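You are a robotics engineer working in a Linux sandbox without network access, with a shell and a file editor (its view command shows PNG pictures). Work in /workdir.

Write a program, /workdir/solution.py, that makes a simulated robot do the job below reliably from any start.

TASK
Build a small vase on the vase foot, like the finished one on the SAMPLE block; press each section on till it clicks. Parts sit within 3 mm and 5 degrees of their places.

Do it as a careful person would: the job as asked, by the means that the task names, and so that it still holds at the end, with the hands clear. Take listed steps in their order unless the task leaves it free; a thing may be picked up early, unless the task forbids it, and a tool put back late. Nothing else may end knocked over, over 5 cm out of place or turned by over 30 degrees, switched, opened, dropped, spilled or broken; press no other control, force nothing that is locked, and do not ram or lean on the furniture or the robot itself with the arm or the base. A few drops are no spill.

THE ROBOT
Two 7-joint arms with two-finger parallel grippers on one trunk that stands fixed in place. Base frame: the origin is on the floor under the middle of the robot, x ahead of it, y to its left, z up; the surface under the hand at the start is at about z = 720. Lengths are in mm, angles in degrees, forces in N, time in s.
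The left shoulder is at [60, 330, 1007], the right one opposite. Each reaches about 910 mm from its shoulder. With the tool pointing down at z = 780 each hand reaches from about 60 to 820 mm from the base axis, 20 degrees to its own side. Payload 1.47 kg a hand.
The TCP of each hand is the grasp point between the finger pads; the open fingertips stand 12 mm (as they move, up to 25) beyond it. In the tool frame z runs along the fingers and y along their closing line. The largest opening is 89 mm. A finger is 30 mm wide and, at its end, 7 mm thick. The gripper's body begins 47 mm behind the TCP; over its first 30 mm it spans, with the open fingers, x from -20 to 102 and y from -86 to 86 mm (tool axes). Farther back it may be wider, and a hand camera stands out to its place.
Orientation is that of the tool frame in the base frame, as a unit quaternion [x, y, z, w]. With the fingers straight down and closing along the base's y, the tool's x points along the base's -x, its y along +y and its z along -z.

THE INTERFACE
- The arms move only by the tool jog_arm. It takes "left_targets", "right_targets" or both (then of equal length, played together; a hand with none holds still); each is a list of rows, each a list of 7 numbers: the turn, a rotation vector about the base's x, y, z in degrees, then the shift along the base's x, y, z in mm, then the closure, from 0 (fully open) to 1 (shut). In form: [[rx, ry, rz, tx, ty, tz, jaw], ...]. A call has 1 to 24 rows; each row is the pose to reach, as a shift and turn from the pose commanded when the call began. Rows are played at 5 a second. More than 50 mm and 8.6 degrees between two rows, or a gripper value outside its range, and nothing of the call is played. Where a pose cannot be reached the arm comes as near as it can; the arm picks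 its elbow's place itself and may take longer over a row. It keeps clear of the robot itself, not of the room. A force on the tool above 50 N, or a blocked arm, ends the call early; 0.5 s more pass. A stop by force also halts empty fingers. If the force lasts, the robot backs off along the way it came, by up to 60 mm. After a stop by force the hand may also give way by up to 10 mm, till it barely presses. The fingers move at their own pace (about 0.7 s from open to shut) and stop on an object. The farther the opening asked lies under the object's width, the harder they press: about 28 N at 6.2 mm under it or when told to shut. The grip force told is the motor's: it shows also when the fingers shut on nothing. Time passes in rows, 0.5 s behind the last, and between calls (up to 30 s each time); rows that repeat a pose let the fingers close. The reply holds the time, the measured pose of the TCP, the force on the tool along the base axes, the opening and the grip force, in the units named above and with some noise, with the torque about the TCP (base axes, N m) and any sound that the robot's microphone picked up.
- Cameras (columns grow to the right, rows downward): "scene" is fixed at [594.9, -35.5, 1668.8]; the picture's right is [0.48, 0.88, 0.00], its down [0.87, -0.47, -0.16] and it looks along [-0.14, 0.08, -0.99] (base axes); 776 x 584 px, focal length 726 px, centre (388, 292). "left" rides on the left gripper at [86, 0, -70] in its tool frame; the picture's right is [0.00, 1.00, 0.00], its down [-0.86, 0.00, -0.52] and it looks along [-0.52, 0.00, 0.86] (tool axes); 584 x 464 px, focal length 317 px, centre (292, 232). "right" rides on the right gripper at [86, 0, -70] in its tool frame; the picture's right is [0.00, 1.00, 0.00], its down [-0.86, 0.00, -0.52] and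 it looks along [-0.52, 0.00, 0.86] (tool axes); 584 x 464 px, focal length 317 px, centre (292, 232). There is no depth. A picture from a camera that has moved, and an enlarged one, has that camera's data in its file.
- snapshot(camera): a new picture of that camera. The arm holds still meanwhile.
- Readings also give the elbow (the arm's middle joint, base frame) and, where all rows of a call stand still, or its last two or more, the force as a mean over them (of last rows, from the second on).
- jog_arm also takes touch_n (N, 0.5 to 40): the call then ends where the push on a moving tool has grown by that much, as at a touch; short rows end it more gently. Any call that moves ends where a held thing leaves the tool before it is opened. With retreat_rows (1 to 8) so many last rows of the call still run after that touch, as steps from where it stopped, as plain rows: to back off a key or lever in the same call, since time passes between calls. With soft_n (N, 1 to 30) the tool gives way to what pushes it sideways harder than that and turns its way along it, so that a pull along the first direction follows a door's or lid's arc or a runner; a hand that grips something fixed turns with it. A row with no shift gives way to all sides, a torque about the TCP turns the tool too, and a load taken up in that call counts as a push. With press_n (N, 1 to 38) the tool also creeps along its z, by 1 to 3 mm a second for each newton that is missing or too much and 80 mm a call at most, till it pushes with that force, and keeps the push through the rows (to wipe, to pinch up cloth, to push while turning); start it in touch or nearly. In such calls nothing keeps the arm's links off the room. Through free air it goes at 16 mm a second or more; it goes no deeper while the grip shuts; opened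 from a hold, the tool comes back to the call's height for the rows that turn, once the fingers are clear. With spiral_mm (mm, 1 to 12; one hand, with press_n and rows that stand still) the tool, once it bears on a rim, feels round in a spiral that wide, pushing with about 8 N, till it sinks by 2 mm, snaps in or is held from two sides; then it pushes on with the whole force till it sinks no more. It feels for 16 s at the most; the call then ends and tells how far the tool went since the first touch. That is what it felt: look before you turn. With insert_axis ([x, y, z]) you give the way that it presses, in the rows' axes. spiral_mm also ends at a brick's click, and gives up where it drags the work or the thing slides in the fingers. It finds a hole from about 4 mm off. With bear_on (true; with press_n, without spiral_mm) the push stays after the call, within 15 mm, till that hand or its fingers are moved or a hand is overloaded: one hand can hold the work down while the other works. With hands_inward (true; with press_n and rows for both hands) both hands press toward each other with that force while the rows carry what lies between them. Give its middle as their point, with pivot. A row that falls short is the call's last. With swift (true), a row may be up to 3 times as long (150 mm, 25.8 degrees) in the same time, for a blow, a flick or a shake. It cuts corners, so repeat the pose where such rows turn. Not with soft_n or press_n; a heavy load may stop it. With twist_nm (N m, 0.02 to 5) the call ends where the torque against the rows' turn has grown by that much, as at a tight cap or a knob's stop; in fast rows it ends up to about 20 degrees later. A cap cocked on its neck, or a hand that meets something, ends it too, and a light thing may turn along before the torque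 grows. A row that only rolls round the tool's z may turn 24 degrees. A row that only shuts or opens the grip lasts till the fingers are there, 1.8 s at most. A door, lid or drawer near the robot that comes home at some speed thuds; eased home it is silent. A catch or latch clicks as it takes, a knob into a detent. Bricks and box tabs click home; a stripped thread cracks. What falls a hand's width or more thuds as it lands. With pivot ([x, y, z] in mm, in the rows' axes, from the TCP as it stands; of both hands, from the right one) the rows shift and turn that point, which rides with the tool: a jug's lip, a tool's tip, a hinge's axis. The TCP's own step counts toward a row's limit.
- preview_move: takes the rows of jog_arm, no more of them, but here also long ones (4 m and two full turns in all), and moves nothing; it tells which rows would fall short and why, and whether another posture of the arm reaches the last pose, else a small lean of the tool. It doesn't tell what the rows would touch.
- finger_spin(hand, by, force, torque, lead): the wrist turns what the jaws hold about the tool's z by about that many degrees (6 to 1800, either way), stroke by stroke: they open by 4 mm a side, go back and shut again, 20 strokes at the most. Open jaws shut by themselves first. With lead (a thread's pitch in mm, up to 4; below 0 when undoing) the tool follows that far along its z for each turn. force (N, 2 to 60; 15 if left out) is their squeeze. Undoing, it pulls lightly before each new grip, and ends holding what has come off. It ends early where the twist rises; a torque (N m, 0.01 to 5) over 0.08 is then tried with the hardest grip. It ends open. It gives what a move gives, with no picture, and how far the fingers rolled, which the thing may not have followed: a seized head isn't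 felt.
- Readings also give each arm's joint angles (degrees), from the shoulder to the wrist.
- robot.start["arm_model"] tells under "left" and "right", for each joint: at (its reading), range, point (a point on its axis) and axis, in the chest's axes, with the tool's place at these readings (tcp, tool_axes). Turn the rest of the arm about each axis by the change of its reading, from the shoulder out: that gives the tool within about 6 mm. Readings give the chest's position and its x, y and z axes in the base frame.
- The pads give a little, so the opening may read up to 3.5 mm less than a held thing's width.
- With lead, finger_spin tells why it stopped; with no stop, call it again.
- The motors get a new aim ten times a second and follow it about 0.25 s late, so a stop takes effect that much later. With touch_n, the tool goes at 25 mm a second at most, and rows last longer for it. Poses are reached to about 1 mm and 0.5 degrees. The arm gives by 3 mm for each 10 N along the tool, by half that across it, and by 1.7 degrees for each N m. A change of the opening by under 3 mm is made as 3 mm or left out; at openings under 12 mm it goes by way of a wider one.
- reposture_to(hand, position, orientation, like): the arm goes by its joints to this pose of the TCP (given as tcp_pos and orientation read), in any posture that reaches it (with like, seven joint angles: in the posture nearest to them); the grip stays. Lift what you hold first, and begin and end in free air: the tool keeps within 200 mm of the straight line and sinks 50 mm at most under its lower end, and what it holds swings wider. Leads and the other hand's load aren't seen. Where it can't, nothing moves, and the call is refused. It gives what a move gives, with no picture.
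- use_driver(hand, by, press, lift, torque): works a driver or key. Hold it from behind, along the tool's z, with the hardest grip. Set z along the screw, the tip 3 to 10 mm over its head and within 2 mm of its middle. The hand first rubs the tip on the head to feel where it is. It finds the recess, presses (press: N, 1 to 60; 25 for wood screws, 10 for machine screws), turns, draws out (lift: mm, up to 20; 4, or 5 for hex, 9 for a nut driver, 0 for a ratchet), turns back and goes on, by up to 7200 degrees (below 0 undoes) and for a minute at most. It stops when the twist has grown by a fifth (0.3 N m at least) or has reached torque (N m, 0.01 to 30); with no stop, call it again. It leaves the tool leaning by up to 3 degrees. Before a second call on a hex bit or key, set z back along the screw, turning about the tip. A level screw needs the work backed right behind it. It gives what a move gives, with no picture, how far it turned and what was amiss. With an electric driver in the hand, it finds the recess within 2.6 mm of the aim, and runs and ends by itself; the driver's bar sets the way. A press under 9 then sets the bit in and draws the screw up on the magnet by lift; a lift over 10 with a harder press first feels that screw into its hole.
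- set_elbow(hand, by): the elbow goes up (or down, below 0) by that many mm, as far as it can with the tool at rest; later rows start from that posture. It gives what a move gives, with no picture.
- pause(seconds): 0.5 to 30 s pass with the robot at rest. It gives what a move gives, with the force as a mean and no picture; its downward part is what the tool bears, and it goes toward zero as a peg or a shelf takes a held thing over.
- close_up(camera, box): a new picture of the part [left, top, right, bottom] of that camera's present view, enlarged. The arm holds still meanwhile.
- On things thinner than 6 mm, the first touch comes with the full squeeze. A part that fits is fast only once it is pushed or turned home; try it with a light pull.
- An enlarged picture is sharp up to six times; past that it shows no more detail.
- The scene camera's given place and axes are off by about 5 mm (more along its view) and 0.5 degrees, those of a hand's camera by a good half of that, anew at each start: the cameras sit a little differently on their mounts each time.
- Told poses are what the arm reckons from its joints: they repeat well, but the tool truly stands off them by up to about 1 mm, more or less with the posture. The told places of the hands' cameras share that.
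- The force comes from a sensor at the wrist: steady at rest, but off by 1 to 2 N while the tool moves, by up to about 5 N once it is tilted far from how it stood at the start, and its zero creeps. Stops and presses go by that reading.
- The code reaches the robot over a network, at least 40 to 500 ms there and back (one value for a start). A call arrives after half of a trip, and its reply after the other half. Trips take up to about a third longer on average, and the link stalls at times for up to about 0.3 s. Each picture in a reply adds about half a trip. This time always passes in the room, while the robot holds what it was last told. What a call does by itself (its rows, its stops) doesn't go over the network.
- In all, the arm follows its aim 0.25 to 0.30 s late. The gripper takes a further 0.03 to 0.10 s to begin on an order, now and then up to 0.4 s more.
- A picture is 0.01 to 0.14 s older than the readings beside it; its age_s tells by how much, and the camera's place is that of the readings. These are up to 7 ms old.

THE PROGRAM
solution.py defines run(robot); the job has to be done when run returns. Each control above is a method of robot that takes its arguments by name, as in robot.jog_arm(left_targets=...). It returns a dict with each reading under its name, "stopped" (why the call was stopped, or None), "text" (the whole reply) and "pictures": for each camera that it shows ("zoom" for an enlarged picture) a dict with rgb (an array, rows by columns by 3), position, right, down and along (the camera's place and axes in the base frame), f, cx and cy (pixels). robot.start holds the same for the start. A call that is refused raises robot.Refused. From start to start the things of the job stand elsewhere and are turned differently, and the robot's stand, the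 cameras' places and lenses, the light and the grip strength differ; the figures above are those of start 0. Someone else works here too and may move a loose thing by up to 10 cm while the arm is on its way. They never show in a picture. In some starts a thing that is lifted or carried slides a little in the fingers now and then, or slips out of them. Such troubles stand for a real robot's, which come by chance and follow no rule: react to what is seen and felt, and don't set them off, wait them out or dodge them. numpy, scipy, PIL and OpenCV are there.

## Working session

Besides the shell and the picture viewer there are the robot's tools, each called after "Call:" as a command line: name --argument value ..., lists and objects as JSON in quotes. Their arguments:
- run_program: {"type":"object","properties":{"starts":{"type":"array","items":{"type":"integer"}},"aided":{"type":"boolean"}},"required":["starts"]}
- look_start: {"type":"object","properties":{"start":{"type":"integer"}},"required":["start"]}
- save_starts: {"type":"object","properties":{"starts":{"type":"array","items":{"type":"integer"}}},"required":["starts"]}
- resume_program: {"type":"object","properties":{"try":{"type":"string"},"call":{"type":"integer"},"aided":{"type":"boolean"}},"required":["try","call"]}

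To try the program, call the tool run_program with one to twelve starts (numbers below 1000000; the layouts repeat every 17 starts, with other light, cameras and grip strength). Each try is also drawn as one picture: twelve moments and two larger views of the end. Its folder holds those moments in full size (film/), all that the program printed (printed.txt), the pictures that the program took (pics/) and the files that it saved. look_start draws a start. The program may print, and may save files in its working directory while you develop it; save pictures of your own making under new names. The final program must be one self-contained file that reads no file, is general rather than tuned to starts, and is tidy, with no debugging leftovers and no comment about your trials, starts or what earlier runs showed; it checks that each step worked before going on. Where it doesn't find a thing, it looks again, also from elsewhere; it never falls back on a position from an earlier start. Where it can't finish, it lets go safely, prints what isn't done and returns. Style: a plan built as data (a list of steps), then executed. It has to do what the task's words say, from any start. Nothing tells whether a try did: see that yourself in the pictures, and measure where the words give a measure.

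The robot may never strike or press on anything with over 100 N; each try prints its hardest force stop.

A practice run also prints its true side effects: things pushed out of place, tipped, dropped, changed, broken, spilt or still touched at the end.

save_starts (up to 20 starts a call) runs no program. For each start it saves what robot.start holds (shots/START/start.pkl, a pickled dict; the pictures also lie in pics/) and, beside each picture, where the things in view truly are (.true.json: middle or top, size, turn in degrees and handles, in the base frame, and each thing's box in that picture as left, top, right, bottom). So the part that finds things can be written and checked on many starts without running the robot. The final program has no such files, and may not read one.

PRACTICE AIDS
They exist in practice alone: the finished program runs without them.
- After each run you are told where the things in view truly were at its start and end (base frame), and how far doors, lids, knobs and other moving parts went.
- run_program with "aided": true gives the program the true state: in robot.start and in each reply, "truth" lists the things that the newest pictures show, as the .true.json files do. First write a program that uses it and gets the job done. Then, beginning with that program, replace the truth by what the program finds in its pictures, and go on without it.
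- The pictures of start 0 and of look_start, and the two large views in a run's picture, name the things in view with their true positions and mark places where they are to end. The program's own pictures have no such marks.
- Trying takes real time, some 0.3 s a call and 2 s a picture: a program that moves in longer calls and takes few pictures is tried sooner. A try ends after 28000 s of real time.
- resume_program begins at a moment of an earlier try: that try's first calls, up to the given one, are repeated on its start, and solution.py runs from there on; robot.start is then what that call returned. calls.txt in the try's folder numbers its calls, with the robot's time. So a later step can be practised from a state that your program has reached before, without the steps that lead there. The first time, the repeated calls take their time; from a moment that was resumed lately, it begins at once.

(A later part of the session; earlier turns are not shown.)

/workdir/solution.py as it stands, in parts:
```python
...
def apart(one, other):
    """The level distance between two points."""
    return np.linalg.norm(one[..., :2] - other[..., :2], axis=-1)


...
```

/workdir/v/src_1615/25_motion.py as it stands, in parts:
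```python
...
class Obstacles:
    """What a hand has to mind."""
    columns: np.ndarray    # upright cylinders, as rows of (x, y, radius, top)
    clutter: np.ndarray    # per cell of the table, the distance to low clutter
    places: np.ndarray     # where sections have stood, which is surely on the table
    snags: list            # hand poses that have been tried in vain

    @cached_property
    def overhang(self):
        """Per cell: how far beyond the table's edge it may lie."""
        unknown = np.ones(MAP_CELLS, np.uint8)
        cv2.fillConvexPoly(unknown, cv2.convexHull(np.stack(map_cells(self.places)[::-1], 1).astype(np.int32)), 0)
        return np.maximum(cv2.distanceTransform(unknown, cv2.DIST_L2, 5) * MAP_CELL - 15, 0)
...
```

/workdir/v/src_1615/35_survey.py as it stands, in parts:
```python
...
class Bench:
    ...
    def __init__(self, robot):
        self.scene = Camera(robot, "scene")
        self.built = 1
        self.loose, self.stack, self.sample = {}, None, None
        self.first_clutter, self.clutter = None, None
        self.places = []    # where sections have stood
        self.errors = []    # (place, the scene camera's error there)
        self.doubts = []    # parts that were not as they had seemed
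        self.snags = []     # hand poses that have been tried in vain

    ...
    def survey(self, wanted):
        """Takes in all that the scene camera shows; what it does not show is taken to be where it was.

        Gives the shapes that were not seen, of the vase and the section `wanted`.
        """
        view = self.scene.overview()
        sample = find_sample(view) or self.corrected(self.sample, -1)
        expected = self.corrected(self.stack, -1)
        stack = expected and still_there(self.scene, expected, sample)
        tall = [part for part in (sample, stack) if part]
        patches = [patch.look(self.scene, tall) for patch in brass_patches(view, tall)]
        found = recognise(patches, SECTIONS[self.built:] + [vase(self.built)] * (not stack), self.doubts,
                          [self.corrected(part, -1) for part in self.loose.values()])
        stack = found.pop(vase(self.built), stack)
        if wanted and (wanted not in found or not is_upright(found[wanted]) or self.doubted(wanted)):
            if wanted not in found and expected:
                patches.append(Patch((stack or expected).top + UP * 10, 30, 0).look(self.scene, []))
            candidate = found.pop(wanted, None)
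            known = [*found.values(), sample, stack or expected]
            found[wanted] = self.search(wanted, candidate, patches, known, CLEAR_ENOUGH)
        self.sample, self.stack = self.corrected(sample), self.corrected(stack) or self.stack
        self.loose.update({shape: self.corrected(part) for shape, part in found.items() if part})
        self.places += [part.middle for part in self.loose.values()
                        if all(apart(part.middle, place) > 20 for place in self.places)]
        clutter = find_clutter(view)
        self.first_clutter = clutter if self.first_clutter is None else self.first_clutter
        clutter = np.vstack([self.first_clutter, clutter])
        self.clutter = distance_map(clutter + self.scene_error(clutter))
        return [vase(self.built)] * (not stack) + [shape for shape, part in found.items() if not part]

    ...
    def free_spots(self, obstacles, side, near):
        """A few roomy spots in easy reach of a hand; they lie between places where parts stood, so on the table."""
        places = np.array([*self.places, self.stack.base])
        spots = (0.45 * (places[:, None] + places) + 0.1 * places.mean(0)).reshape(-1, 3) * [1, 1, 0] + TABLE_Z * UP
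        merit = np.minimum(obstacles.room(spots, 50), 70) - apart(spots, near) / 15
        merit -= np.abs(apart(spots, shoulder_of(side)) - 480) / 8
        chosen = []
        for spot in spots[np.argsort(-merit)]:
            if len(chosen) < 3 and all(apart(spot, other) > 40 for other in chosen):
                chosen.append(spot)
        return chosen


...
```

```bash
cd /workdir; sed -n 290,540p src/70_skills.py
```

```text
        arrived = np.linalg.norm(arm.position - pose[:3]) < 2.5
        if arrived:
            arm.set_opening(0)
            log("grip", arm.opening, grip.width, arm.position - pose[:3], arm.force, arm.reading("finger_force"))
        if not arrived or not grip.width - (3.2 if grip.style == SPIGOT else 6) < arm.opening < grip.span + 1.5:
            self.bench.snags.append(pose)
            self.bench.doubts.append(part)
            raise Trouble(f"the fingers did not {'close on' if arrived else 'get down to'} the {shape.name}")
        held = part.moved(0, UP * grip.skew).seen_from(arm.position, arm.axes)
        arm.held, arm.grip_width, arm.taken_at = held.moved([0, -held.middle[1], 0]), arm.opening, arm.pose
        del self.bench.loose[shape]
        self.go(arm, shifted(arm.pose, UP * TRAVEL_HEIGHT), 15.0)

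    def set_down(self, arm):
        """Puts the held part on the table where it will be easy to take again, or else back where it was."""
        handling = Handling(self.bench, self.handicaps(), self.bench.obstacles())
        pose = handling.best_release(arm.side, arm.held, arm.opening, arm.position)[1]
        log("set down", pose)
        pose = arm.taken_at if pose is None else pose
        self.travel(arm, shifted(pose, UP * 30))
        if arm.nudge(-UP * 22, 4.0, touch_n=4):
            arm.nudge(-UP * 12, 0.7, touch_n=3)
        log("put", arm.position - pose[:3], arm.force, arm.reply["stopped"])
        self.bench.loose[arm.held.shape] = arm.load
        arm.set_opening(release_opening(arm.held, arm.opening))
        self.let_go(arm)

    def let_go(self, arm):
        """Opens the fingers a little, unless they are open already, and lifts them clear."""
        if arm.asked_opening == 0:
            arm.set_opening(arm.opening + SPARE_OPENING)
        arm.held = None
        clear = shifted(arm.pose, UP * 35)
        if not arm.move(clear, 8.0):
            self.go(arm, clear, 8.0)
        arm.low = False

    def shove(self, shove):
        """Pushes a hemmed-in part along the table with the shut fingers."""
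        arm = self.arms[shove.side]
        arm.set_opening(SHUT_OPENING)
        self.travel(arm, shifted(shove.start, UP * TRAVEL_HEIGHT))
        arm.low = True
        if arm.move(shove.start, 2.5, touch_n=5) or arm.position[2] < shove.start[2] + 3:
            arm.nudge((shove.end - shove.start)[:3], 2.5, touch_n=6)
        self.bench.snags.append(shove.start)
        log("shoved", arm.position - shove.end[:3], arm.force, arm.reply["stopped"])
        self.let_go(arm)

    def take_up(self, shape):
        """Gets a section into a hand that can set it on the vase, putting it elsewhere first if need be.

        Gives that arm, or None if the section proves to lie on the vase already.
        """
        moves = 0
        while moves < 5:
            self.look_over(shape)
            if shape not in self.bench.loose:
                return None
            way, direct = self.choose_way(shape, 2.0 * moves)
            arm = self.arms[way.side]
            if not arm.camera.calibrated:
                self.calibrate(arm)
                continue
            moves += 1
            if isinstance(way, Shove):
                self.shove(way)
                continue
            self.pick(way)
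            if direct:
                return arm
            self.set_down(arm)
        raise Trouble(f"the {shape.name} will not lie so that a hand can set it on the vase")

    def choose_way(self, shape, impatience):
        """(a grip or a shove, whether that serves for setting the section on the vase).

        Where the section is hemmed in, the fingers have to feel their way past its loose neighbours.
        """
        bench, part, best = self.bench, self.bench.loose[shape], (np.inf, None)
        for passed_over, surcharge in (([], 0), (bench.neighbours(part), SQUEEZE_COST)):
            if best[0] > surcharge:
                obstacles = bench.obstacles(shape, *(other.shape for other in passed_over), margin=MARGIN)
                handling = Handling(bench, self.handicaps(), obstacles)
                cost, mount = handling.best_mount(part)
                detour, move = handling.best_move(part, cost - impatience - DETOUR_COST)
                log("choose", cost, mount and (mount.side, mount.pose), detour, move and (move.side, getattr(move, "style", "shove"), getattr(move, "pose", None), getattr(move, "start", None), getattr(move, "end", None)))
                best = cheapest([best, (surcharge + (detour if move else cost), (move or mount, not move))])
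        if best[1] is None:
            bench.doubt(part)
            raise Trouble(f"no hand can get a grip on the {shape.name}")
        return best[1]

    def slide_on(self, arm):
        """Lowers the held section until its socket is over the vase's spigot."""
        bench, shape = self.bench, arm.held.shape
        yaw = best_yaw(arm.side, arm.held, arm.opening, bench.stack.at(bench.stack.shape.seat), bench.obstacles())[1]

        def pose_over(stack, rise=12.0):
            return holding_poses(arm.held, stack.top + UP * rise, [yaw])[0]

        log("yaw", yaw, pose_over(bench.stack))
        for toward, sideways in ENTRY_OFFSETS:
            stack = self.approach(arm, bench.stack, pose_over)
            self.go(arm, shifted(pose_over(stack, 2.5), toward * heading(yaw) + sideways * heading(yaw + 90)), 8.0)
            log("over", arm.position - pose_over(stack, 2.5)[:3], arm.force, arm.reading("joint angles"))
            arm.free_force = arm.force
            for touch in (3.5, 6.0):
                touched = not arm.nudge(-UP * 15, 0.6, touch_n=touch)
                depth = stack.top[2] - arm.load.base[2]
                log("entered", depth, arm.position - pose_over(stack, 2.5)[:3], arm.force - arm.free_force, touched, arm.reply.get("heard"))
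                if not touched or not arm.grips:
                    raise Trouble(f"the {shape.name} did not come to rest on the vase")
                if depth > 3.5:
                    return
            self.go(arm, shifted(arm.pose, UP * 14), 5.0)
        raise Trouble(f"the {shape.name} did not slide onto the {head_of(bench.stack).shape.name}")

    def plan_press(self):
        """The arm that can best press on the vase's top with its fingertips, and its pose over a vase."""
        handicaps = {side: 3 * handicap + self.arms[side].parked for side, handicap in self.handicaps().items()}
        side, opening, top, yaw = best_press(self.bench, handicaps)
        self.arms[side].asked_opening = opening
        return self.arms[side], lambda stack, rise=14.0: holding_poses(top, stack.top + UP * rise, [yaw])[0]

    def touch_top(self):
        """Sets two fingertips on the top of the vase; gives that arm."""
        arm, pose_over = self.plan_press()
        opening, arm.asked_opening = arm.asked_opening, max(arm.asked_opening, 40)
        stack = self.approach(arm, self.bench.stack, pose_over)
        arm.set_opening(opening)
        self.go(arm, pose_over(stack, 7.0), 8.0)
        arm.free_force, arm.low = arm.force, True
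        touched = not arm.nudge(-UP * 14, 0.6, touch_n=3.5)
        log("touch", arm.position - pose_over(stack, 0)[:3], arm.force - arm.free_force, touched)
        if not touched:
            raise Trouble("the fingertips missed the top of the vase")
        return arm

    def press(self, arm):
        """Bears down, step by step, until the joint clicks; then eases off and lifts the hand clear.

        A joint that has clicked and popped, and then takes the full force in silence, is shut again.
        """
        arm.held = None
        start, aim = arm.position, np.zeros(3)
        for _ in range(24):
            push, (clicks, pops) = arm.force - arm.free_force, self.heard()
            log("  press", arm.position - start, push, arm.reply.get("heard"), arm.opening)
            if clicks > pops or push[2] > MOST_PRESS or start[2] - arm.position[2] > 8:
                break
            shift = (start - arm.position) * [0.7, 0.7, 0] - (3.5 if push[2] < 11 else 2.2) * UP
            aim += shift
            arm.nudge(shift, 1.8)
        arm.nudge(-aim + UP * (arm.position[2] - start[2]), 4.0)
        log("eased", arm.position - start, arm.force - arm.free_force)
        if clicks and push[2] > MOST_PRESS:
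            arm.pops -= pops
        self.let_go(arm)

    def recover(self):
        """Empties both hands gently and lifts them clear."""
        for arm in self.arms.values():
            arm.setbacks += not arm.parked
            if arm.held:
                log("recover", arm.opening, arm.position, arm.load.base)
                arm.nudge(UP * 15, 5.0)
                if arm.grips:
                    self.set_down(arm)
                else:
                    self.bench.doubt(arm.load)
            if arm.low:
                self.let_go(arm)

    # --- the steps of the plan ---

    def put_on(self, shape):
        """Sets a section on the spigot of the one before it."""
        arm = self.take_up(shape)
        if arm:
            self.slide_on(arm)
            self.bench.set_built(self.bench.built + 1)

    def press_home(self, shape):
        """Presses the uppermost section down until it clicks, and lets go.

        The hand that brought a section by its spigot bears on its seat; otherwise two fingertips press on its top.
        """
        arm = next((arm for arm in self.arms.values() if arm.held), None)
        if arm and mounting_style(shape) == SPIGOT:
            self.press(arm)
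        elif arm:
            self.let_go(arm)
            self.press(self.touch_top())
        elif np.subtract(*self.heard()) < 1:
            self.look_over()
            self.press(self.touch_top())
        if np.subtract(*self.heard()) < 1:
            raise Trouble(f"the {shape.name} did not click")
        for arm in self.arms.values():
            arm.clicks = arm.pops = arm.setbacks = 0


# ---------------------------------------------------------------------------
# The plan
# ---------------------------------------------------------------------------

@dataclass
class Step:
    title: str
    action: object
    arguments: tuple = ()


PLAN = [Step(f"{title} the {shape.name}", action, (shape,)) for shape in SECTIONS[1:]
        for title, action in (("put on", Builder.put_on), ("press home", Builder.press_home))]
WITHDRAW = Step("take the hands clear", Builder.park_both)


def carry_out(builder, step):
    """Tries a step; whatever goes wrong, the hands are emptied before the next attempt.  Tells whether it was done."""
    for attempt in range(ATTEMPTS):
        log("=====", step.title, attempt)
        try:
            if attempt or step is WITHDRAW:
                builder.recover()
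            step.action(builder, *step.arguments)
            return True
        except Exception as trouble:
            log("EXC", trouble=trouble)
            print(f"{step.title}: {trouble}")
    return False


def run(robot):
    builder = Builder(robot)
    to_do = list(PLAN)
    while to_do and carry_out(builder, to_do[0]):
        del to_do[0]
    if not carry_out(builder, WITHDRAW):
        to_do.append(WITHDRAW)
    if to_do:
        print("Not done: " + "; ".join(step.title for step in to_do))
    else:
        print("The vase is built; every section clicked.")
```

```bash
cd /workdir; python3 - <<'E'
import re
p='src/35_survey.py'; s=open(p).read()
s=s.replace("""        self.places += [part.middle for part in self.loose.values()
                        if all(apart(part.middle, place) > 20 for place in self.places)]
""","""        self.places += [part.middle for part in (*self.loose.values(), self.stack, self.sample)
                        if part and all(apart(part.middle, place) > 20 for place in self.places)]
""")
s=s.replace("self.places = []    # where sections have stood","self.places = []    # where parts have stood")
s=s.replace("places = np.array([*self.places, self.stack.base])\n","places = np.array(self.places)\n")
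open(p,'w').write(s)
p='src/25_motion.py'; s=open(p).read()
s=s.replace("# where sections have stood, which is surely on the table","# where parts have stood, which is surely on the table")
open(p,'w').write(s)
E
diff -r v/src_1615 src; cat dev/final.py; python3 dev/final.py; wc -l solution.py; awk 'length>120' solution.py; python3 -m pyflakes solution.py 2>&1 | head; grep -n "log(" solution.py | grep -v "np.log"; cat dev/rep.sh
```

```text
diff -r v/src_1615/25_motion.py src/25_motion.py
114c114
<     places: np.ndarray     # where sections have stood, which is surely on the table
---
>     places: np.ndarray     # where parts have stood, which is surely on the table
diff -r v/src_1615/35_survey.py src/35_survey.py
123c123
<         self.places = []    # where sections have stood
---
>         self.places = []    # where parts have stood
183,184c183,184
<         self.places += [part.middle for part in self.loose.values()
<                         if all(apart(part.middle, place) > 20 for place in self.places)]
---
>         self.places += [part.middle for part in (*self.loose.values(), self.stack, self.sample)
>                         if part and all(apart(part.middle, place) > 20 for place in self.places)]
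252c252
<         places = np.array([*self.places, self.stack.base])
---
>         places = np.array(self.places)
import ast, glob
s=''.join(open(p).read() for p in sorted(glob.glob('/workdir/src/*.py')))
drop=set()
for n in ast.walk(ast.parse(s)):
    if isinstance(n,ast.Expr) and isinstance(n.value,ast.Call) and getattr(n.value.func,'id','')=='log':
        drop|=set(range(n.lineno,n.end_lineno+1))
out=''.join(l for k,l in enumerate(s.splitlines(True),1) if k not in drop)
ast.parse(out); open('/workdir/solution.py','w').write(out); print(len(out.splitlines()),'lines')
2108 lines
2108 solution.py
python3.13: No module named pyflakes
#!/bin/sh
# short report of a batch
for d in runs/$1_start*; do echo "#### $d $(tail -3 $d/log.txt | grep -oE '^\[[0-9]+s' | tail -1)"; grep -E "!!|^(put|press|take)[^[]*:|Not done|vase is built|Traceback|Error|lookout|INJECT|CHECK|choose.*(girth|ends|stem|'spigot)" $d/log.txt | grep -vE "jog_arm snap None|INJECTED|jog_arm None stopped.*held thing" | sed -E 's/ +/ /g; s/; the commanded pose.*//' | cut -c1-${2:-170}
echo "snaps $(grep -c 'jog_arm snap' $d/log.txt)  entered: $(grep entered $d/log.txt | awk '{printf "%s ", $4}')"; done
```

```bash
cd /workdir; cp -r src v/src_1700; cp solution.py v/final_b.py; md5sum solution.py
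```

```text
8c5ebcbccb8b2c91e84d09fd3cd69399  solution.py
```

Call:
run_program --starts '[121,122,123,124,125,126,127,128,129,130,131,132]'

```text
start 121: the program ran to its end; ended at 506 s after 313 calls; force stops 0; side effects: none; picture: runs/035_start121/film.png
truly, at the start (base frame, mm): vase foot middle [485.0, -61.0, 737.0], turned 30.0 degrees; lower belly cup middle [583.0, -160.0, 736.0], turned 98.0 degrees; belly ring middle [613.0, 96.0, 736.0], turned -83.0 degrees; shoulder ring middle [440.0, -169.0, 736.0], turned 152.0 degrees; neck cone middle [667.0, -53.0, 740.0], turned -171.0 degrees; neck collar middle [570.0, -280.0, 733.0], turned -34.0 degrees; neck bead middle [732.0, 97.0, 733.0], turned -103.0 degrees; throat tube middle [577.0, -24.0, 730.0], turned 88.0 degrees; fluted mouth middle [699.0, 44.0, 734.0], turned -132.0 degrees
truly, at the end (base frame, mm): vase foot middle [486.0, -61.0, 737.0], turned 30.0 degrees; lower belly cup middle [486.0, -61.0, 762.0], turned 109.0 degrees; belly ring middle [486.0, -61.0, 785.0], turned -148.0 degrees; shoulder ring middle [486.0, -61.0, 809.0], turned 163.0 degrees; neck cone middle [486.0, -61.0, 837.0], turned -163.0 degrees; neck collar middle [486.0, -61.0, 863.0], turned -8.0 degrees; neck bead middle [486.0, -61.0, 880.0], turned -148.0 degrees; throat tube middle [486.0, -61.0, 901.0], turned 92.0 degrees; fluted mouth middle [486.0, -61.0, 922.0], turned -115.0 degrees
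The vase is built; every section clicked.

start 122: the program ran to its end; ended at 663 s after 363 calls; force stops 0; side effects: none; picture: runs/035_start122/film.png
truly, at the start (base frame, mm): vase foot middle [335.0, 202.0, 737.0], turned 174.0 degrees; lower belly cup middle [343.0, 101.0, 736.0], turned -47.0 degrees; belly ring middle [324.0, 584.0, 736.0], turned 140.0 degrees; shoulder ring middle [434.0, 189.0, 736.0], turned 170.0 degrees; neck cone middle [314.0, 297.0, 740.0], turned -105.0 degrees; neck collar middle [393.0, 416.0, 733.0], turned -98.0 degrees; neck bead middle [344.0, 505.0, 733.0], turned -21.0 degrees; throat tube middle [420.0, 272.0, 730.0], turned 46.0 degrees; fluted mouth middle [301.0, 387.0, 734.0], turned -40.0 degrees; small sample vase middle [490.0, 370.0, 857.0], turned -90.0 degrees; sample block middle [490.0, 370.0, 734.0], turned -90.0 degrees; hammer middle [610.0, 220.0, 736.0], turned -82.0 degrees; spanner middle [570.0, 500.0, 725.0], turned -85.0 degrees; dot punch middle [714.0, 580.0, 789.0], turned -90.0 degrees; ring punch middle [714.0, 460.0, 790.0], turned -90.0 degrees; punch block middle [710.0, 520.0, 746.0], turned -90.0 degrees
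truly, at the end (base frame, mm): vase foot middle [337.0, 202.0, 737.0], turned 175.0 degrees; belly ring middle [337.0, 202.0, 785.0], turned 73.0 degrees; shoulder ring middle [337.0, 202.0, 809.0], turned -163.0 degrees; neck cone middle [337.0, 202.0, 837.0], turned -109.0 degrees; neck collar middle [337.0, 202.0, 862.0], turned 135.0 degrees; neck bead middle [337.0, 202.0, 880.0], turned -76.0 degrees; throat tube middle [337.0, 202.0, 900.0], turned 96.0 degrees; fluted mouth middle [337.0, 202.0, 922.0], turned -78.0 degrees
The vase is built; every section clicked.

start 123: the program ran to its end; ended at 805 s after 430 calls; force stops 0; side effects: none; picture: runs/035_start123/film.png
truly, at the start (base frame, mm): vase foot middle [757.0, -33.0, 737.0], turned 9.0 degrees; lower belly cup middle [492.0, -58.0, 736.0], turned -94.0 degrees; belly ring middle [678.0, 86.0, 736.0], turned -113.0 degrees; shoulder ring middle [482.0, -200.0, 736.0], turned 47.0 degrees; neck cone middle [561.0, 9.0, 740.0], turned 38.0 degrees; neck collar middle [467.0, -333.0, 733.0], turned -33.0 degrees; neck bead middle [638.0, -74.0, 733.0], turned -166.0 degrees; throat tube middle [542.0, -144.0, 730.0], turned 96.0 degrees; fluted mouth middle [586.0, -193.0, 734.0], turned -58.0 degrees; small sample vase middle [714.0, -191.0, 857.0], turned -135.0 degrees; sample block middle [714.0, -191.0, 734.0], turned -135.0 degrees; hammer middle [693.0, -382.0, 736.0], turned -127.0 degrees; spanner middle [863.0, -155.0, 725.0], turned -130.0 degrees; marker pen middle [792.0, -467.0, 729.0], turned -120.0 degrees; ring punch middle [936.0, -285.0, 790.0], turned -135.0 degrees
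truly, at the end (base frame, mm): vase foot middle [758.0, -33.0, 737.0], turned 8.0 degrees; lower belly cup middle [758.0, -33.0, 762.0], turned -25.0 degrees; belly ring middle [758.0, -33.0, 785.0], turned -83.0 degrees; shoulder ring middle [758.0, -33.0, 809.0], turned 113.0 degrees; neck cone middle [758.0, -33.0, 837.0], turned 71.0 degrees; neck collar middle [758.0, -33.0, 863.0], turned -86.0 degrees; neck bead middle [758.0, -33.0, 880.0], turned -108.0 degrees; throat tube middle [758.0, -33.0, 901.0], turned 122.0 degrees; fluted mouth middle [758.0, -33.0, 922.0], turned 10.0 degrees
put on the belly ring: the belly ring is not where it seemed to be
The vase is built; every section clicked.

start 124: the program ran to its end; ended at 558 s after 343 calls; force stops 0; side effects: none; picture: runs/035_start124/film.png
truly, at the start (base frame, mm): vase foot middle [524.0, -66.0, 737.0], turned -9.0 degrees; lower belly cup middle [429.0, -19.0, 736.0], turned 154.0 degrees; belly ring middle [591.0, 114.0, 736.0], turned -34.0 degrees; shoulder ring middle [452.0, -182.0, 736.0], turned 52.0 degrees; neck cone middle [716.0, 323.0, 740.0], turned 52.0 degrees; neck collar middle [598.0, 29.0, 733.0], turned 58.0 degrees; neck bead middle [484.0, 189.0, 733.0], turned -151.0 degrees; throat tube middle [404.0, -93.0, 730.0], turned -158.0 degrees; fluted mouth middle [501.0, 67.0, 734.0], turned 109.0 degrees; small sample vase middle [679.0, -14.0, 857.0], turned -135.0 degrees; hammer middle [658.0, -205.0, 736.0], turned -127.0 degrees; sample block middle [679.0, -14.0, 734.0], turned -135.0 degrees
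truly, at the end (base frame, mm): vase foot middle [524.0, -66.0, 737.0], turned -10.0 degrees; lower belly cup middle [524.0, -66.0, 762.0], turned -175.0 degrees; belly ring middle [524.0, -66.0, 785.0], turned -54.0 degrees; shoulder ring middle [524.0, -66.0, 809.0], turned 64.0 degrees; neck cone middle [524.0, -66.0, 837.0], turned 12.0 degrees; neck collar middle [524.0, -66.0, 863.0], turned 92.0 degrees; neck bead middle [524.0, -66.0, 880.0], turned -173.0 degrees; throat tube middle [524.0, -66.0, 901.0], turned -115.0 degrees; fluted mouth middle [524.0, -66.0, 922.0], turned 98.0 degrees
The vase is built; every section clicked.

start 125: the program ran to its end; ended at 555 s after 357 calls; force stops 0; side effects: none; picture: runs/035_start125/film.png
truly, at the start (base frame, mm): vase foot middle [353.0, -83.0, 737.0], turned 153.0 degrees; lower belly cup middle [465.0, -168.0, 736.0], turned 175.0 degrees; belly ring middle [645.0, 16.0, 736.0], turned -139.0 degrees; shoulder ring middle [515.0, -247.0, 736.0], turned -31.0 degrees; neck cone middle [724.0, 96.0, 740.0], turned 9.0 degrees; neck collar middle [430.0, -279.0, 733.0], turned -180.0 degrees; neck bead middle [589.0, -146.0, 733.0], turned -64.0 degrees; throat tube middle [374.0, -207.0, 730.0], turned -157.0 degrees; fluted mouth middle [742.0, -39.0, 734.0], turned 73.0 degrees; small sample vase middle [679.0, -155.0, 857.0], turned -135.0 degrees; hammer middle [658.0, -346.0, 736.0], turned -127.0 degrees; sample block middle [679.0, -155.0, 734.0], turned -135.0 degrees
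truly, at the end (base frame, mm): vase foot middle [354.0, -84.0, 737.0], turned 152.0 degrees; lower belly cup middle [354.0, -84.0, 761.0], turned 170.0 degrees; belly ring middle [354.0, -84.0, 785.0], turned -160.0 degrees; shoulder ring middle [354.0, -84.0, 809.0], turned -3.0 degrees; neck cone middle [354.0, -84.0, 837.0], turned -57.0 degrees; neck collar middle [354.0, -84.0, 862.0], turned -177.0 degrees; neck bead middle [354.0, -84.0, 880.0], turned -62.0 degrees; throat tube middle [354.0, -84.0, 901.0], turned 35.0 degrees; fluted mouth middle [354.0, -84.0, 922.0], turned 122.0 degrees
The vase is built; every section clicked.

start 126: the program ran to its end; ended at 657 s after 411 calls; force stops 0; side effects: none; picture: runs/035_start126/film.png
truly, at the start (base frame, mm): vase foot middle [568.0, -88.0, 737.0], turned -39.0 degrees; lower belly cup middle [483.0, -32.0, 736.0], turned -119.0 degrees; belly ring middle [638.0, -16.0, 736.0], turned 128.0 degrees; shoulder ring middle [596.0, -209.0, 736.0], turned -46.0 degrees; neck cone middle [663.0, 112.0, 740.0], turned -8.0 degrees; neck collar middle [551.0, 77.0, 733.0], turned -117.0 degrees; neck bead middle [750.0, 92.0, 733.0], turned -29.0 degrees; throat tube middle [642.0, -106.0, 730.0], turned 131.0 degrees; fluted mouth middle [757.0, 258.0, 734.0], turned 177.0 degrees; small sample vase middle [785.0, -49.0, 857.0], turned -135.0 degrees; hammer middle [764.0, -240.0, 736.0], turned -127.0 degrees
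truly, at the end (base frame, mm): vase foot middle [570.0, -90.0, 737.0], turned -39.0 degrees; lower belly cup middle [570.0, -90.0, 762.0], turned -116.0 degrees; belly ring middle [570.0, -90.0, 785.0], turned 164.0 degrees; shoulder ring middle [570.0, -90.0, 809.0], turned -4.0 degrees; neck cone middle [570.0, -90.0, 837.0], turned -28.0 degrees; neck collar middle [570.0, -90.0, 863.0], turned -48.0 degrees; neck bead middle [570.0, -90.0, 880.0], turned -21.0 degrees; throat tube middle [570.0, -90.0, 901.0], turned 52.0 degrees; fluted mouth middle [570.0, -90.0, 922.0], turned 143.0 degrees
put on the neck collar: the neck collar is not where it seemed to be
The vase is built; every section clicked.

start 127: the program ran to its end; ended at 761 s after 426 calls; force stops 0; side effects: none; picture: runs/035_start127/film.png
truly, at the start (base frame, mm): vase foot middle [550.0, 45.0, 737.0], turned -157.0 degrees; lower belly cup middle [396.0, -5.0, 736.0], turned 92.0 degrees; belly ring middle [642.0, 156.0, 736.0], turned -24.0 degrees; shoulder ring middle [393.0, -171.0, 736.0], turned 90.0 degrees; neck cone middle [469.0, 86.0, 740.0], turned -91.0 degrees; neck collar middle [550.0, -153.0, 733.0], turned -135.0 degrees; neck bead middle [589.0, -40.0, 733.0], turned -29.0 degrees; throat tube middle [411.0, -82.0, 730.0], turned 105.0 degrees; fluted mouth middle [521.0, 167.0, 734.0], turned -123.0 degrees; small sample vase middle [714.0, -49.0, 857.0], turned -135.0 degrees; sample block middle [714.0, -49.0, 734.0], turned -135.0 degrees; hammer middle [693.0, -240.0, 736.0], turned -127.0 degrees
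truly, at the end (base frame, mm): vase foot middle [544.0, 32.0, 737.0], turned -159.0 degrees; lower belly cup middle [544.0, 32.0, 761.0], turned -166.0 degrees; belly ring middle [544.0, 32.0, 785.0], turned -39.0 degrees; shoulder ring middle [544.0, 32.0, 809.0], turned 114.0 degrees; neck cone middle [544.0, 32.0, 837.0], turned 155.0 degrees; neck collar middle [544.0, 32.0, 862.0], turned -118.0 degrees; neck bead middle [544.0, 32.0, 880.0], turned 39.0 degrees; throat tube middle [544.0, 32.0, 900.0], turned -136.0 degrees; fluted mouth middle [544.0, 32.0, 922.0], turned 29.0 degrees
put on the lower belly cup: the left hand stopped short: stopped in row 3 (left hand): the held thing left the tool; the commanded pose is now the measured one
put on the lower belly cup: the left hand stopped short: stopped in row 5 (left hand): the held thing left the tool; the commanded pose is now the measured one
put on the fluted mouth: the left hand stopped short: stopped in row 5 (left hand): the held thing left the tool; the commanded pose is now the measured one
The vase is built; every section clicked.

start 128: the program ran to its end; ended at 749 s after 372 calls; force stops 0; side effects: none; picture: runs/035_start128/film.png
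truly, at the start (base frame, mm): vase foot middle [560.0, -169.0, 737.0], turned 64.0 degrees; lower belly cup middle [635.0, -223.0, 736.0], turned -128.0 degrees; belly ring middle [667.0, 65.0, 736.0], turned 99.0 degrees; shoulder ring middle [433.0, -227.0, 736.0], turned -126.0 degrees; neck cone middle [811.0, 123.0, 740.0], turned -115.0 degrees; neck collar middle [562.0, -35.0, 733.0], turned -37.0 degrees; neck bead middle [716.0, -25.0, 733.0], turned -144.0 degrees; throat tube middle [719.0, -97.0, 730.0], turned -10.0 degrees; fluted mouth middle [765.0, 201.0, 734.0], turned 27.0 degrees; small sample vase middle [785.0, -120.0, 857.0], turned -135.0 degrees; hammer middle [764.0, -311.0, 736.0], turned -127.0 degrees
truly, at the end (base frame, mm): vase foot middle [562.0, -169.0, 737.0], turned 65.0 degrees; lower belly cup middle [562.0, -169.0, 761.0], turned -117.0 degrees; belly ring middle [562.0, -169.0, 785.0], turned 26.0 degrees; shoulder ring middle [562.0, -169.0, 809.0], turned -123.0 degrees; neck cone middle [562.0, -169.0, 837.0], turned -174.0 degrees; neck collar middle [562.0, -169.0, 862.0], turned -53.0 degrees; neck bead middle [562.0, -169.0, 880.0], turned -136.0 degrees; throat tube middle [562.0, -169.0, 900.0], turned 108.0 degrees; fluted mouth middle [562.0, -169.0, 922.0], turned -6.0 degrees
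The vase is built; every section clicked.

start 129: the program ran to its end; ended at 606 s after 356 calls; force stops 0; side effects: none; picture: runs/035_start129/film.png
truly, at the start (base frame, mm): vase foot middle [528.0, -54.0, 737.0], turned -5.0 degrees; lower belly cup middle [344.0, -84.0, 736.0], turned -12.0 degrees; belly ring middle [782.0, 123.0, 736.0], turned -133.0 degrees; shoulder ring middle [651.0, 13.0, 736.0], turned -109.0 degrees; neck cone middle [697.0, 157.0, 740.0], turned -43.0 degrees; neck collar middle [463.0, -240.0, 733.0], turned -81.0 degrees; neck bead middle [495.0, 35.0, 733.0], turned -89.0 degrees; throat tube middle [459.0, -106.0, 730.0], turned 91.0 degrees; fluted mouth middle [580.0, 163.0, 734.0], turned -9.0 degrees; small sample vase middle [714.0, -49.0, 857.0], turned -135.0 degrees; hammer middle [693.0, -240.0, 736.0], turned -127.0 degrees; sample block middle [714.0, -49.0, 734.0], turned -135.0 degrees
truly, at the end (base frame, mm): vase foot middle [530.0, -55.0, 737.0], turned -5.0 degrees; lower belly cup middle [530.0, -55.0, 762.0], turned 4.0 degrees; belly ring middle [530.0, -55.0, 785.0], turned 158.0 degrees; shoulder ring middle [530.0, -55.0, 809.0], turned -91.0 degrees; neck cone middle [530.0, -55.0, 837.0], turned -67.0 degrees; neck collar middle [530.0, -55.0, 863.0], turned -65.0 degrees; neck bead middle [530.0, -55.0, 880.0], turned 159.0 degrees; throat tube middle [530.0, -55.0, 901.0], turned 75.0 degrees; fluted mouth middle [530.0, -55.0, 922.0], turned -29.0 degrees
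The vase is built; every section clicked.

start 130: the program ran to its end; ended at 754 s after 434 calls; force stops 0; side effects: none; picture: runs/035_start130/film.png
truly, at the start (base frame, mm): vase foot middle [463.0, -189.0, 737.0], turned -151.0 degrees; lower belly cup middle [407.0, -91.0, 736.0], turned -12.0 degrees; belly ring middle [634.0, -68.0, 736.0], turned 39.0 degrees; shoulder ring middle [599.0, -165.0, 736.0], turned -171.0 degrees; neck cone middle [712.0, 34.0, 740.0], turned -32.0 degrees; neck collar middle [487.0, -71.0, 733.0], turned -78.0 degrees; neck bead middle [527.0, -31.0, 733.0], turned 95.0 degrees; throat tube middle [503.0, -299.0, 730.0], turned -98.0 degrees; fluted mouth middle [630.0, 108.0, 734.0], turned 123.0 degrees; small sample vase middle [714.0, -120.0, 857.0], turned -135.0 degrees; hammer middle [693.0, -311.0, 736.0], turned -127.0 degrees
truly, at the end (base frame, mm): vase foot middle [465.0, -189.0, 737.0], turned -151.0 degrees; lower belly cup middle [465.0, -189.0, 761.0], turned -7.0 degrees; belly ring middle [465.0, -189.0, 785.0], turned 66.0 degrees; shoulder ring middle [465.0, -189.0, 809.0], turned 104.0 degrees; neck cone middle [465.0, -189.0, 837.0], turned -62.0 degrees; neck collar middle [465.0, -189.0, 862.0], turned -160.0 degrees; neck bead middle [465.0, -189.0, 880.0], turned 81.0 degrees; throat tube middle [465.0, -189.0, 900.0], turned 29.0 degrees; fluted mouth middle [465.0, -189.0, 922.0], turned -22.0 degrees
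put on the throat tube: the left hand stopped short: stopped in row 5 (left hand): the held thing left the tool; the commanded pose is now the measured one
put on the fluted mouth: the right hand stopped short: stopped in row 10 (right hand): the held thing left the tool; the commanded pose is now the measured one
put on the fluted mouth: the left hand stopped short: stopped in row 6 (left hand): the held thing left the tool; the commanded pose is now the measured one
The vase is built; every section clicked.

start 131: the program ran to its end; ended at 553 s after 321 calls; force stops 0; side effects: none; picture: runs/035_start131/film.png
truly, at the start (base frame, mm): vase foot middle [377.0, 345.0, 737.0], turned -4.0 degrees; lower belly cup middle [282.0, 124.0, 736.0], turned 158.0 degrees; belly ring middle [391.0, 449.0, 736.0], turned -22.0 degrees; shoulder ring middle [414.0, 134.0, 736.0], turned -160.0 degrees; neck cone middle [291.0, 345.0, 740.0], turned -26.0 degrees; neck collar middle [362.0, 220.0, 733.0], turned -48.0 degrees; neck bead middle [362.0, 599.0, 733.0], turned -8.0 degrees; throat tube middle [427.0, 238.0, 730.0], turned -82.0 degrees; fluted mouth middle [295.0, 465.0, 734.0], turned -21.0 degrees; small sample vase middle [540.0, 370.0, 857.0], turned -90.0 degrees; hammer middle [660.0, 220.0, 736.0], turned -82.0 degrees; sample block middle [540.0, 370.0, 734.0], turned -90.0 degrees; spanner middle [620.0, 500.0, 725.0], turned -85.0 degrees
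truly, at the end (base frame, mm): vase foot middle [377.0, 345.0, 737.0], turned -5.0 degrees; belly ring middle [377.0, 345.0, 785.0], turned -41.0 degrees; shoulder ring middle [377.0, 345.0, 809.0], turned -130.0 degrees; neck cone middle [377.0, 345.0, 837.0], turned -102.0 degrees; neck collar middle [377.0, 345.0, 863.0], turned -26.0 degrees; neck bead middle [377.0, 345.0, 880.0], turned -46.0 degrees; throat tube middle [377.0, 345.0, 901.0], turned -70.0 degrees; fluted mouth middle [377.0, 345.0, 922.0], turned -49.0 degrees
The vase is built; every section clicked.

start 132: the program ran to its end; ended at 710 s after 368 calls; force stops 0; side effects: none; picture: runs/035_start132/film.png
truly, at the start (base frame, mm): vase foot middle [591.0, -148.0, 737.0], turned 120.0 degrees; lower belly cup middle [511.0, -209.0, 736.0], turned -37.0 degrees; belly ring middle [722.0, 108.0, 736.0], turned -9.0 degrees; shoulder ring middle [327.0, -197.0, 736.0], turned -108.0 degrees; neck cone middle [520.0, 61.0, 740.0], turned 169.0 degrees; neck collar middle [452.0, -12.0, 733.0], turned 2.0 degrees; neck bead middle [523.0, -60.0, 733.0], turned -55.0 degrees; throat tube middle [411.0, -91.0, 730.0], turned 134.0 degrees; fluted mouth middle [596.0, 159.0, 734.0], turned -151.0 degrees; small sample vase middle [679.0, -85.0, 857.0], turned -135.0 degrees; sample block middle [679.0, -85.0, 734.0], turned -135.0 degrees; hammer middle [658.0, -276.0, 736.0], turned -127.0 degrees
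truly, at the end (base frame, mm): vase foot middle [592.0, -147.0, 737.0], turned 123.0 degrees; lower belly cup middle [592.0, -147.0, 761.0], turned -58.0 degrees; belly ring middle [592.0, -147.0, 785.0], turned -14.0 degrees; shoulder ring middle [592.0, -147.0, 809.0], turned -12.0 degrees; neck cone middle [592.0, -147.0, 837.0], turned 118.0 degrees; neck collar middle [592.0, -147.0, 862.0], turned -51.0 degrees; neck bead middle [592.0, -147.0, 880.0], turned -127.0 degrees; throat tube middle [592.0, -147.0, 900.0], turned -147.0 degrees; fluted mouth middle [592.0, -147.0, 922.0], turned -175.0 degrees
put on the fluted mouth: the fluted mouth is not where it seemed to be
The vase is built; every section clicked.
```

View /workdir/runs/035_start127/film.png

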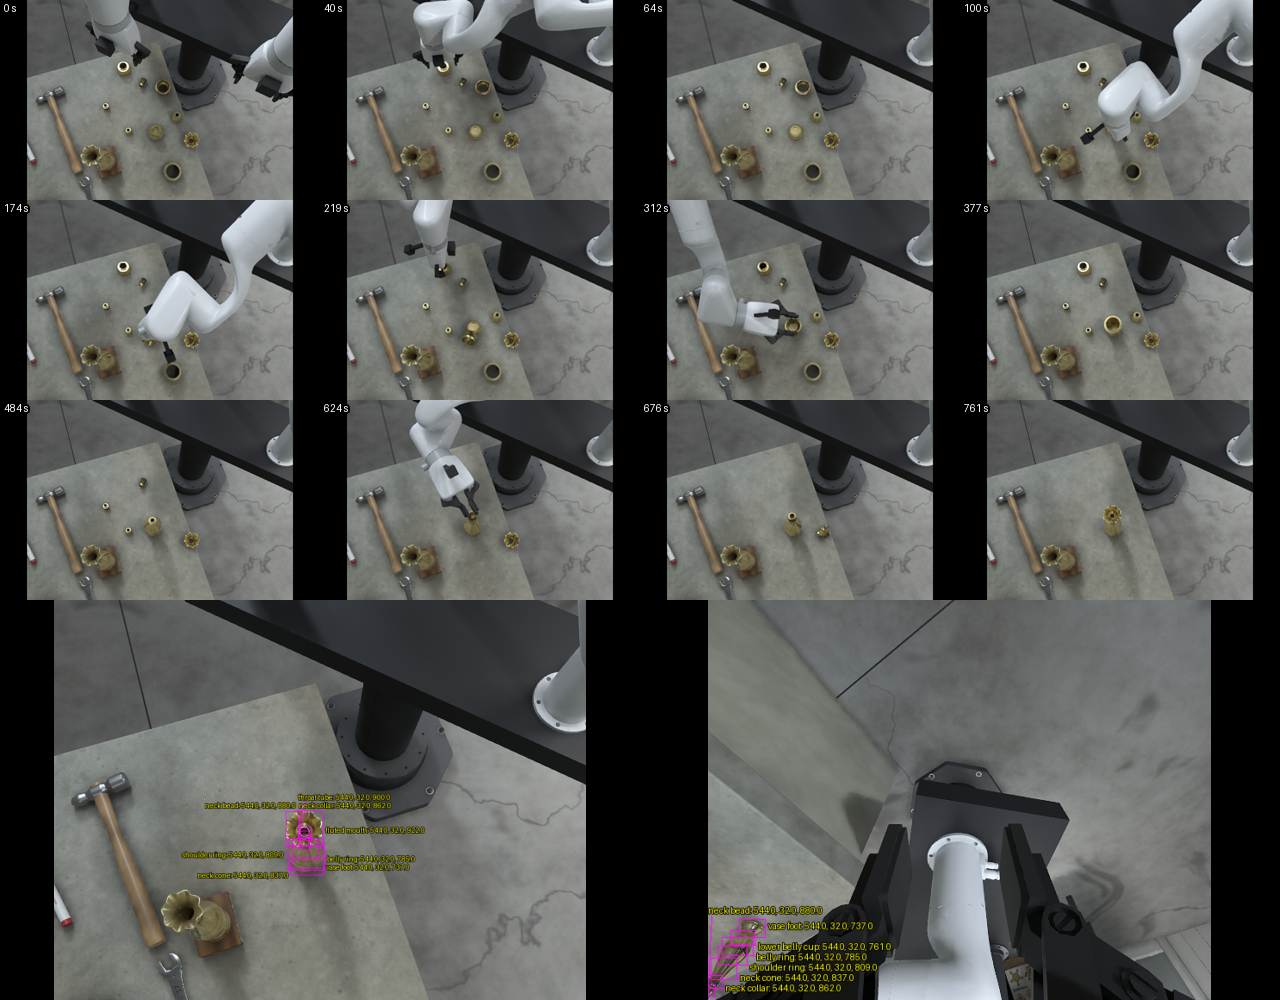

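View /workdir/runs/035_start122/film.png

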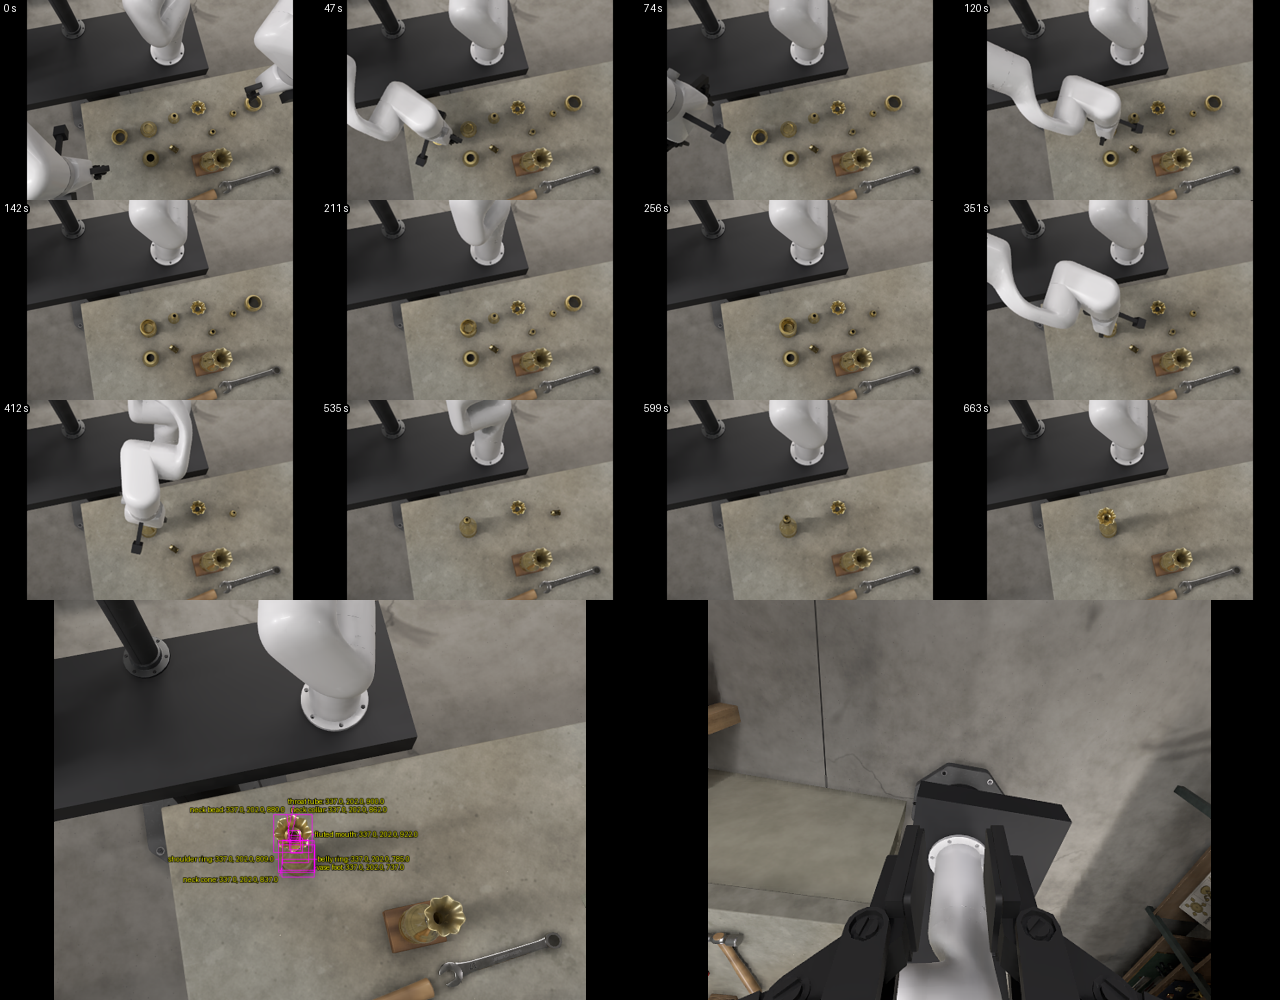

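```bash
cd /workdir; ls runs/035_start127 runs/035_start127/film; head -20 runs/035_start127/calls.txt; grep -c . runs/035_start127/calls.txt
```

```text
runs/035_start127:
calls.txt
film
film.png
pics
printed.txt
solution.py

runs/035_start127/film:
00_0s.png
01_40s.png
02_64s.png
03_100s.png
04_174s.png
05_219s.png
06_312s.png
07_377s.png
08_484s.png
09_624s.png
10_676s.png
11_761s.png
1 2.4 s jog_arm
2 6.2 s reposture_to
3 10.6 s jog_arm
4 14.4 s reposture_to
5 14.5 s snapshot
6 15.5 s close_up
7 15.7 s close_up
8 15.9 s close_up
9 16.1 s close_up
10 16.4 s close_up
11 16.6 s close_up
12 16.8 s close_up
13 17.0 s close_up
14 17.2 s close_up
15 27.5 s jog_arm
16 31.0 s reposture_to
17 33.5 s jog_arm
18 33.6 s close_up
19 37.6 s jog_arm
20 37.8 s close_up
426
```

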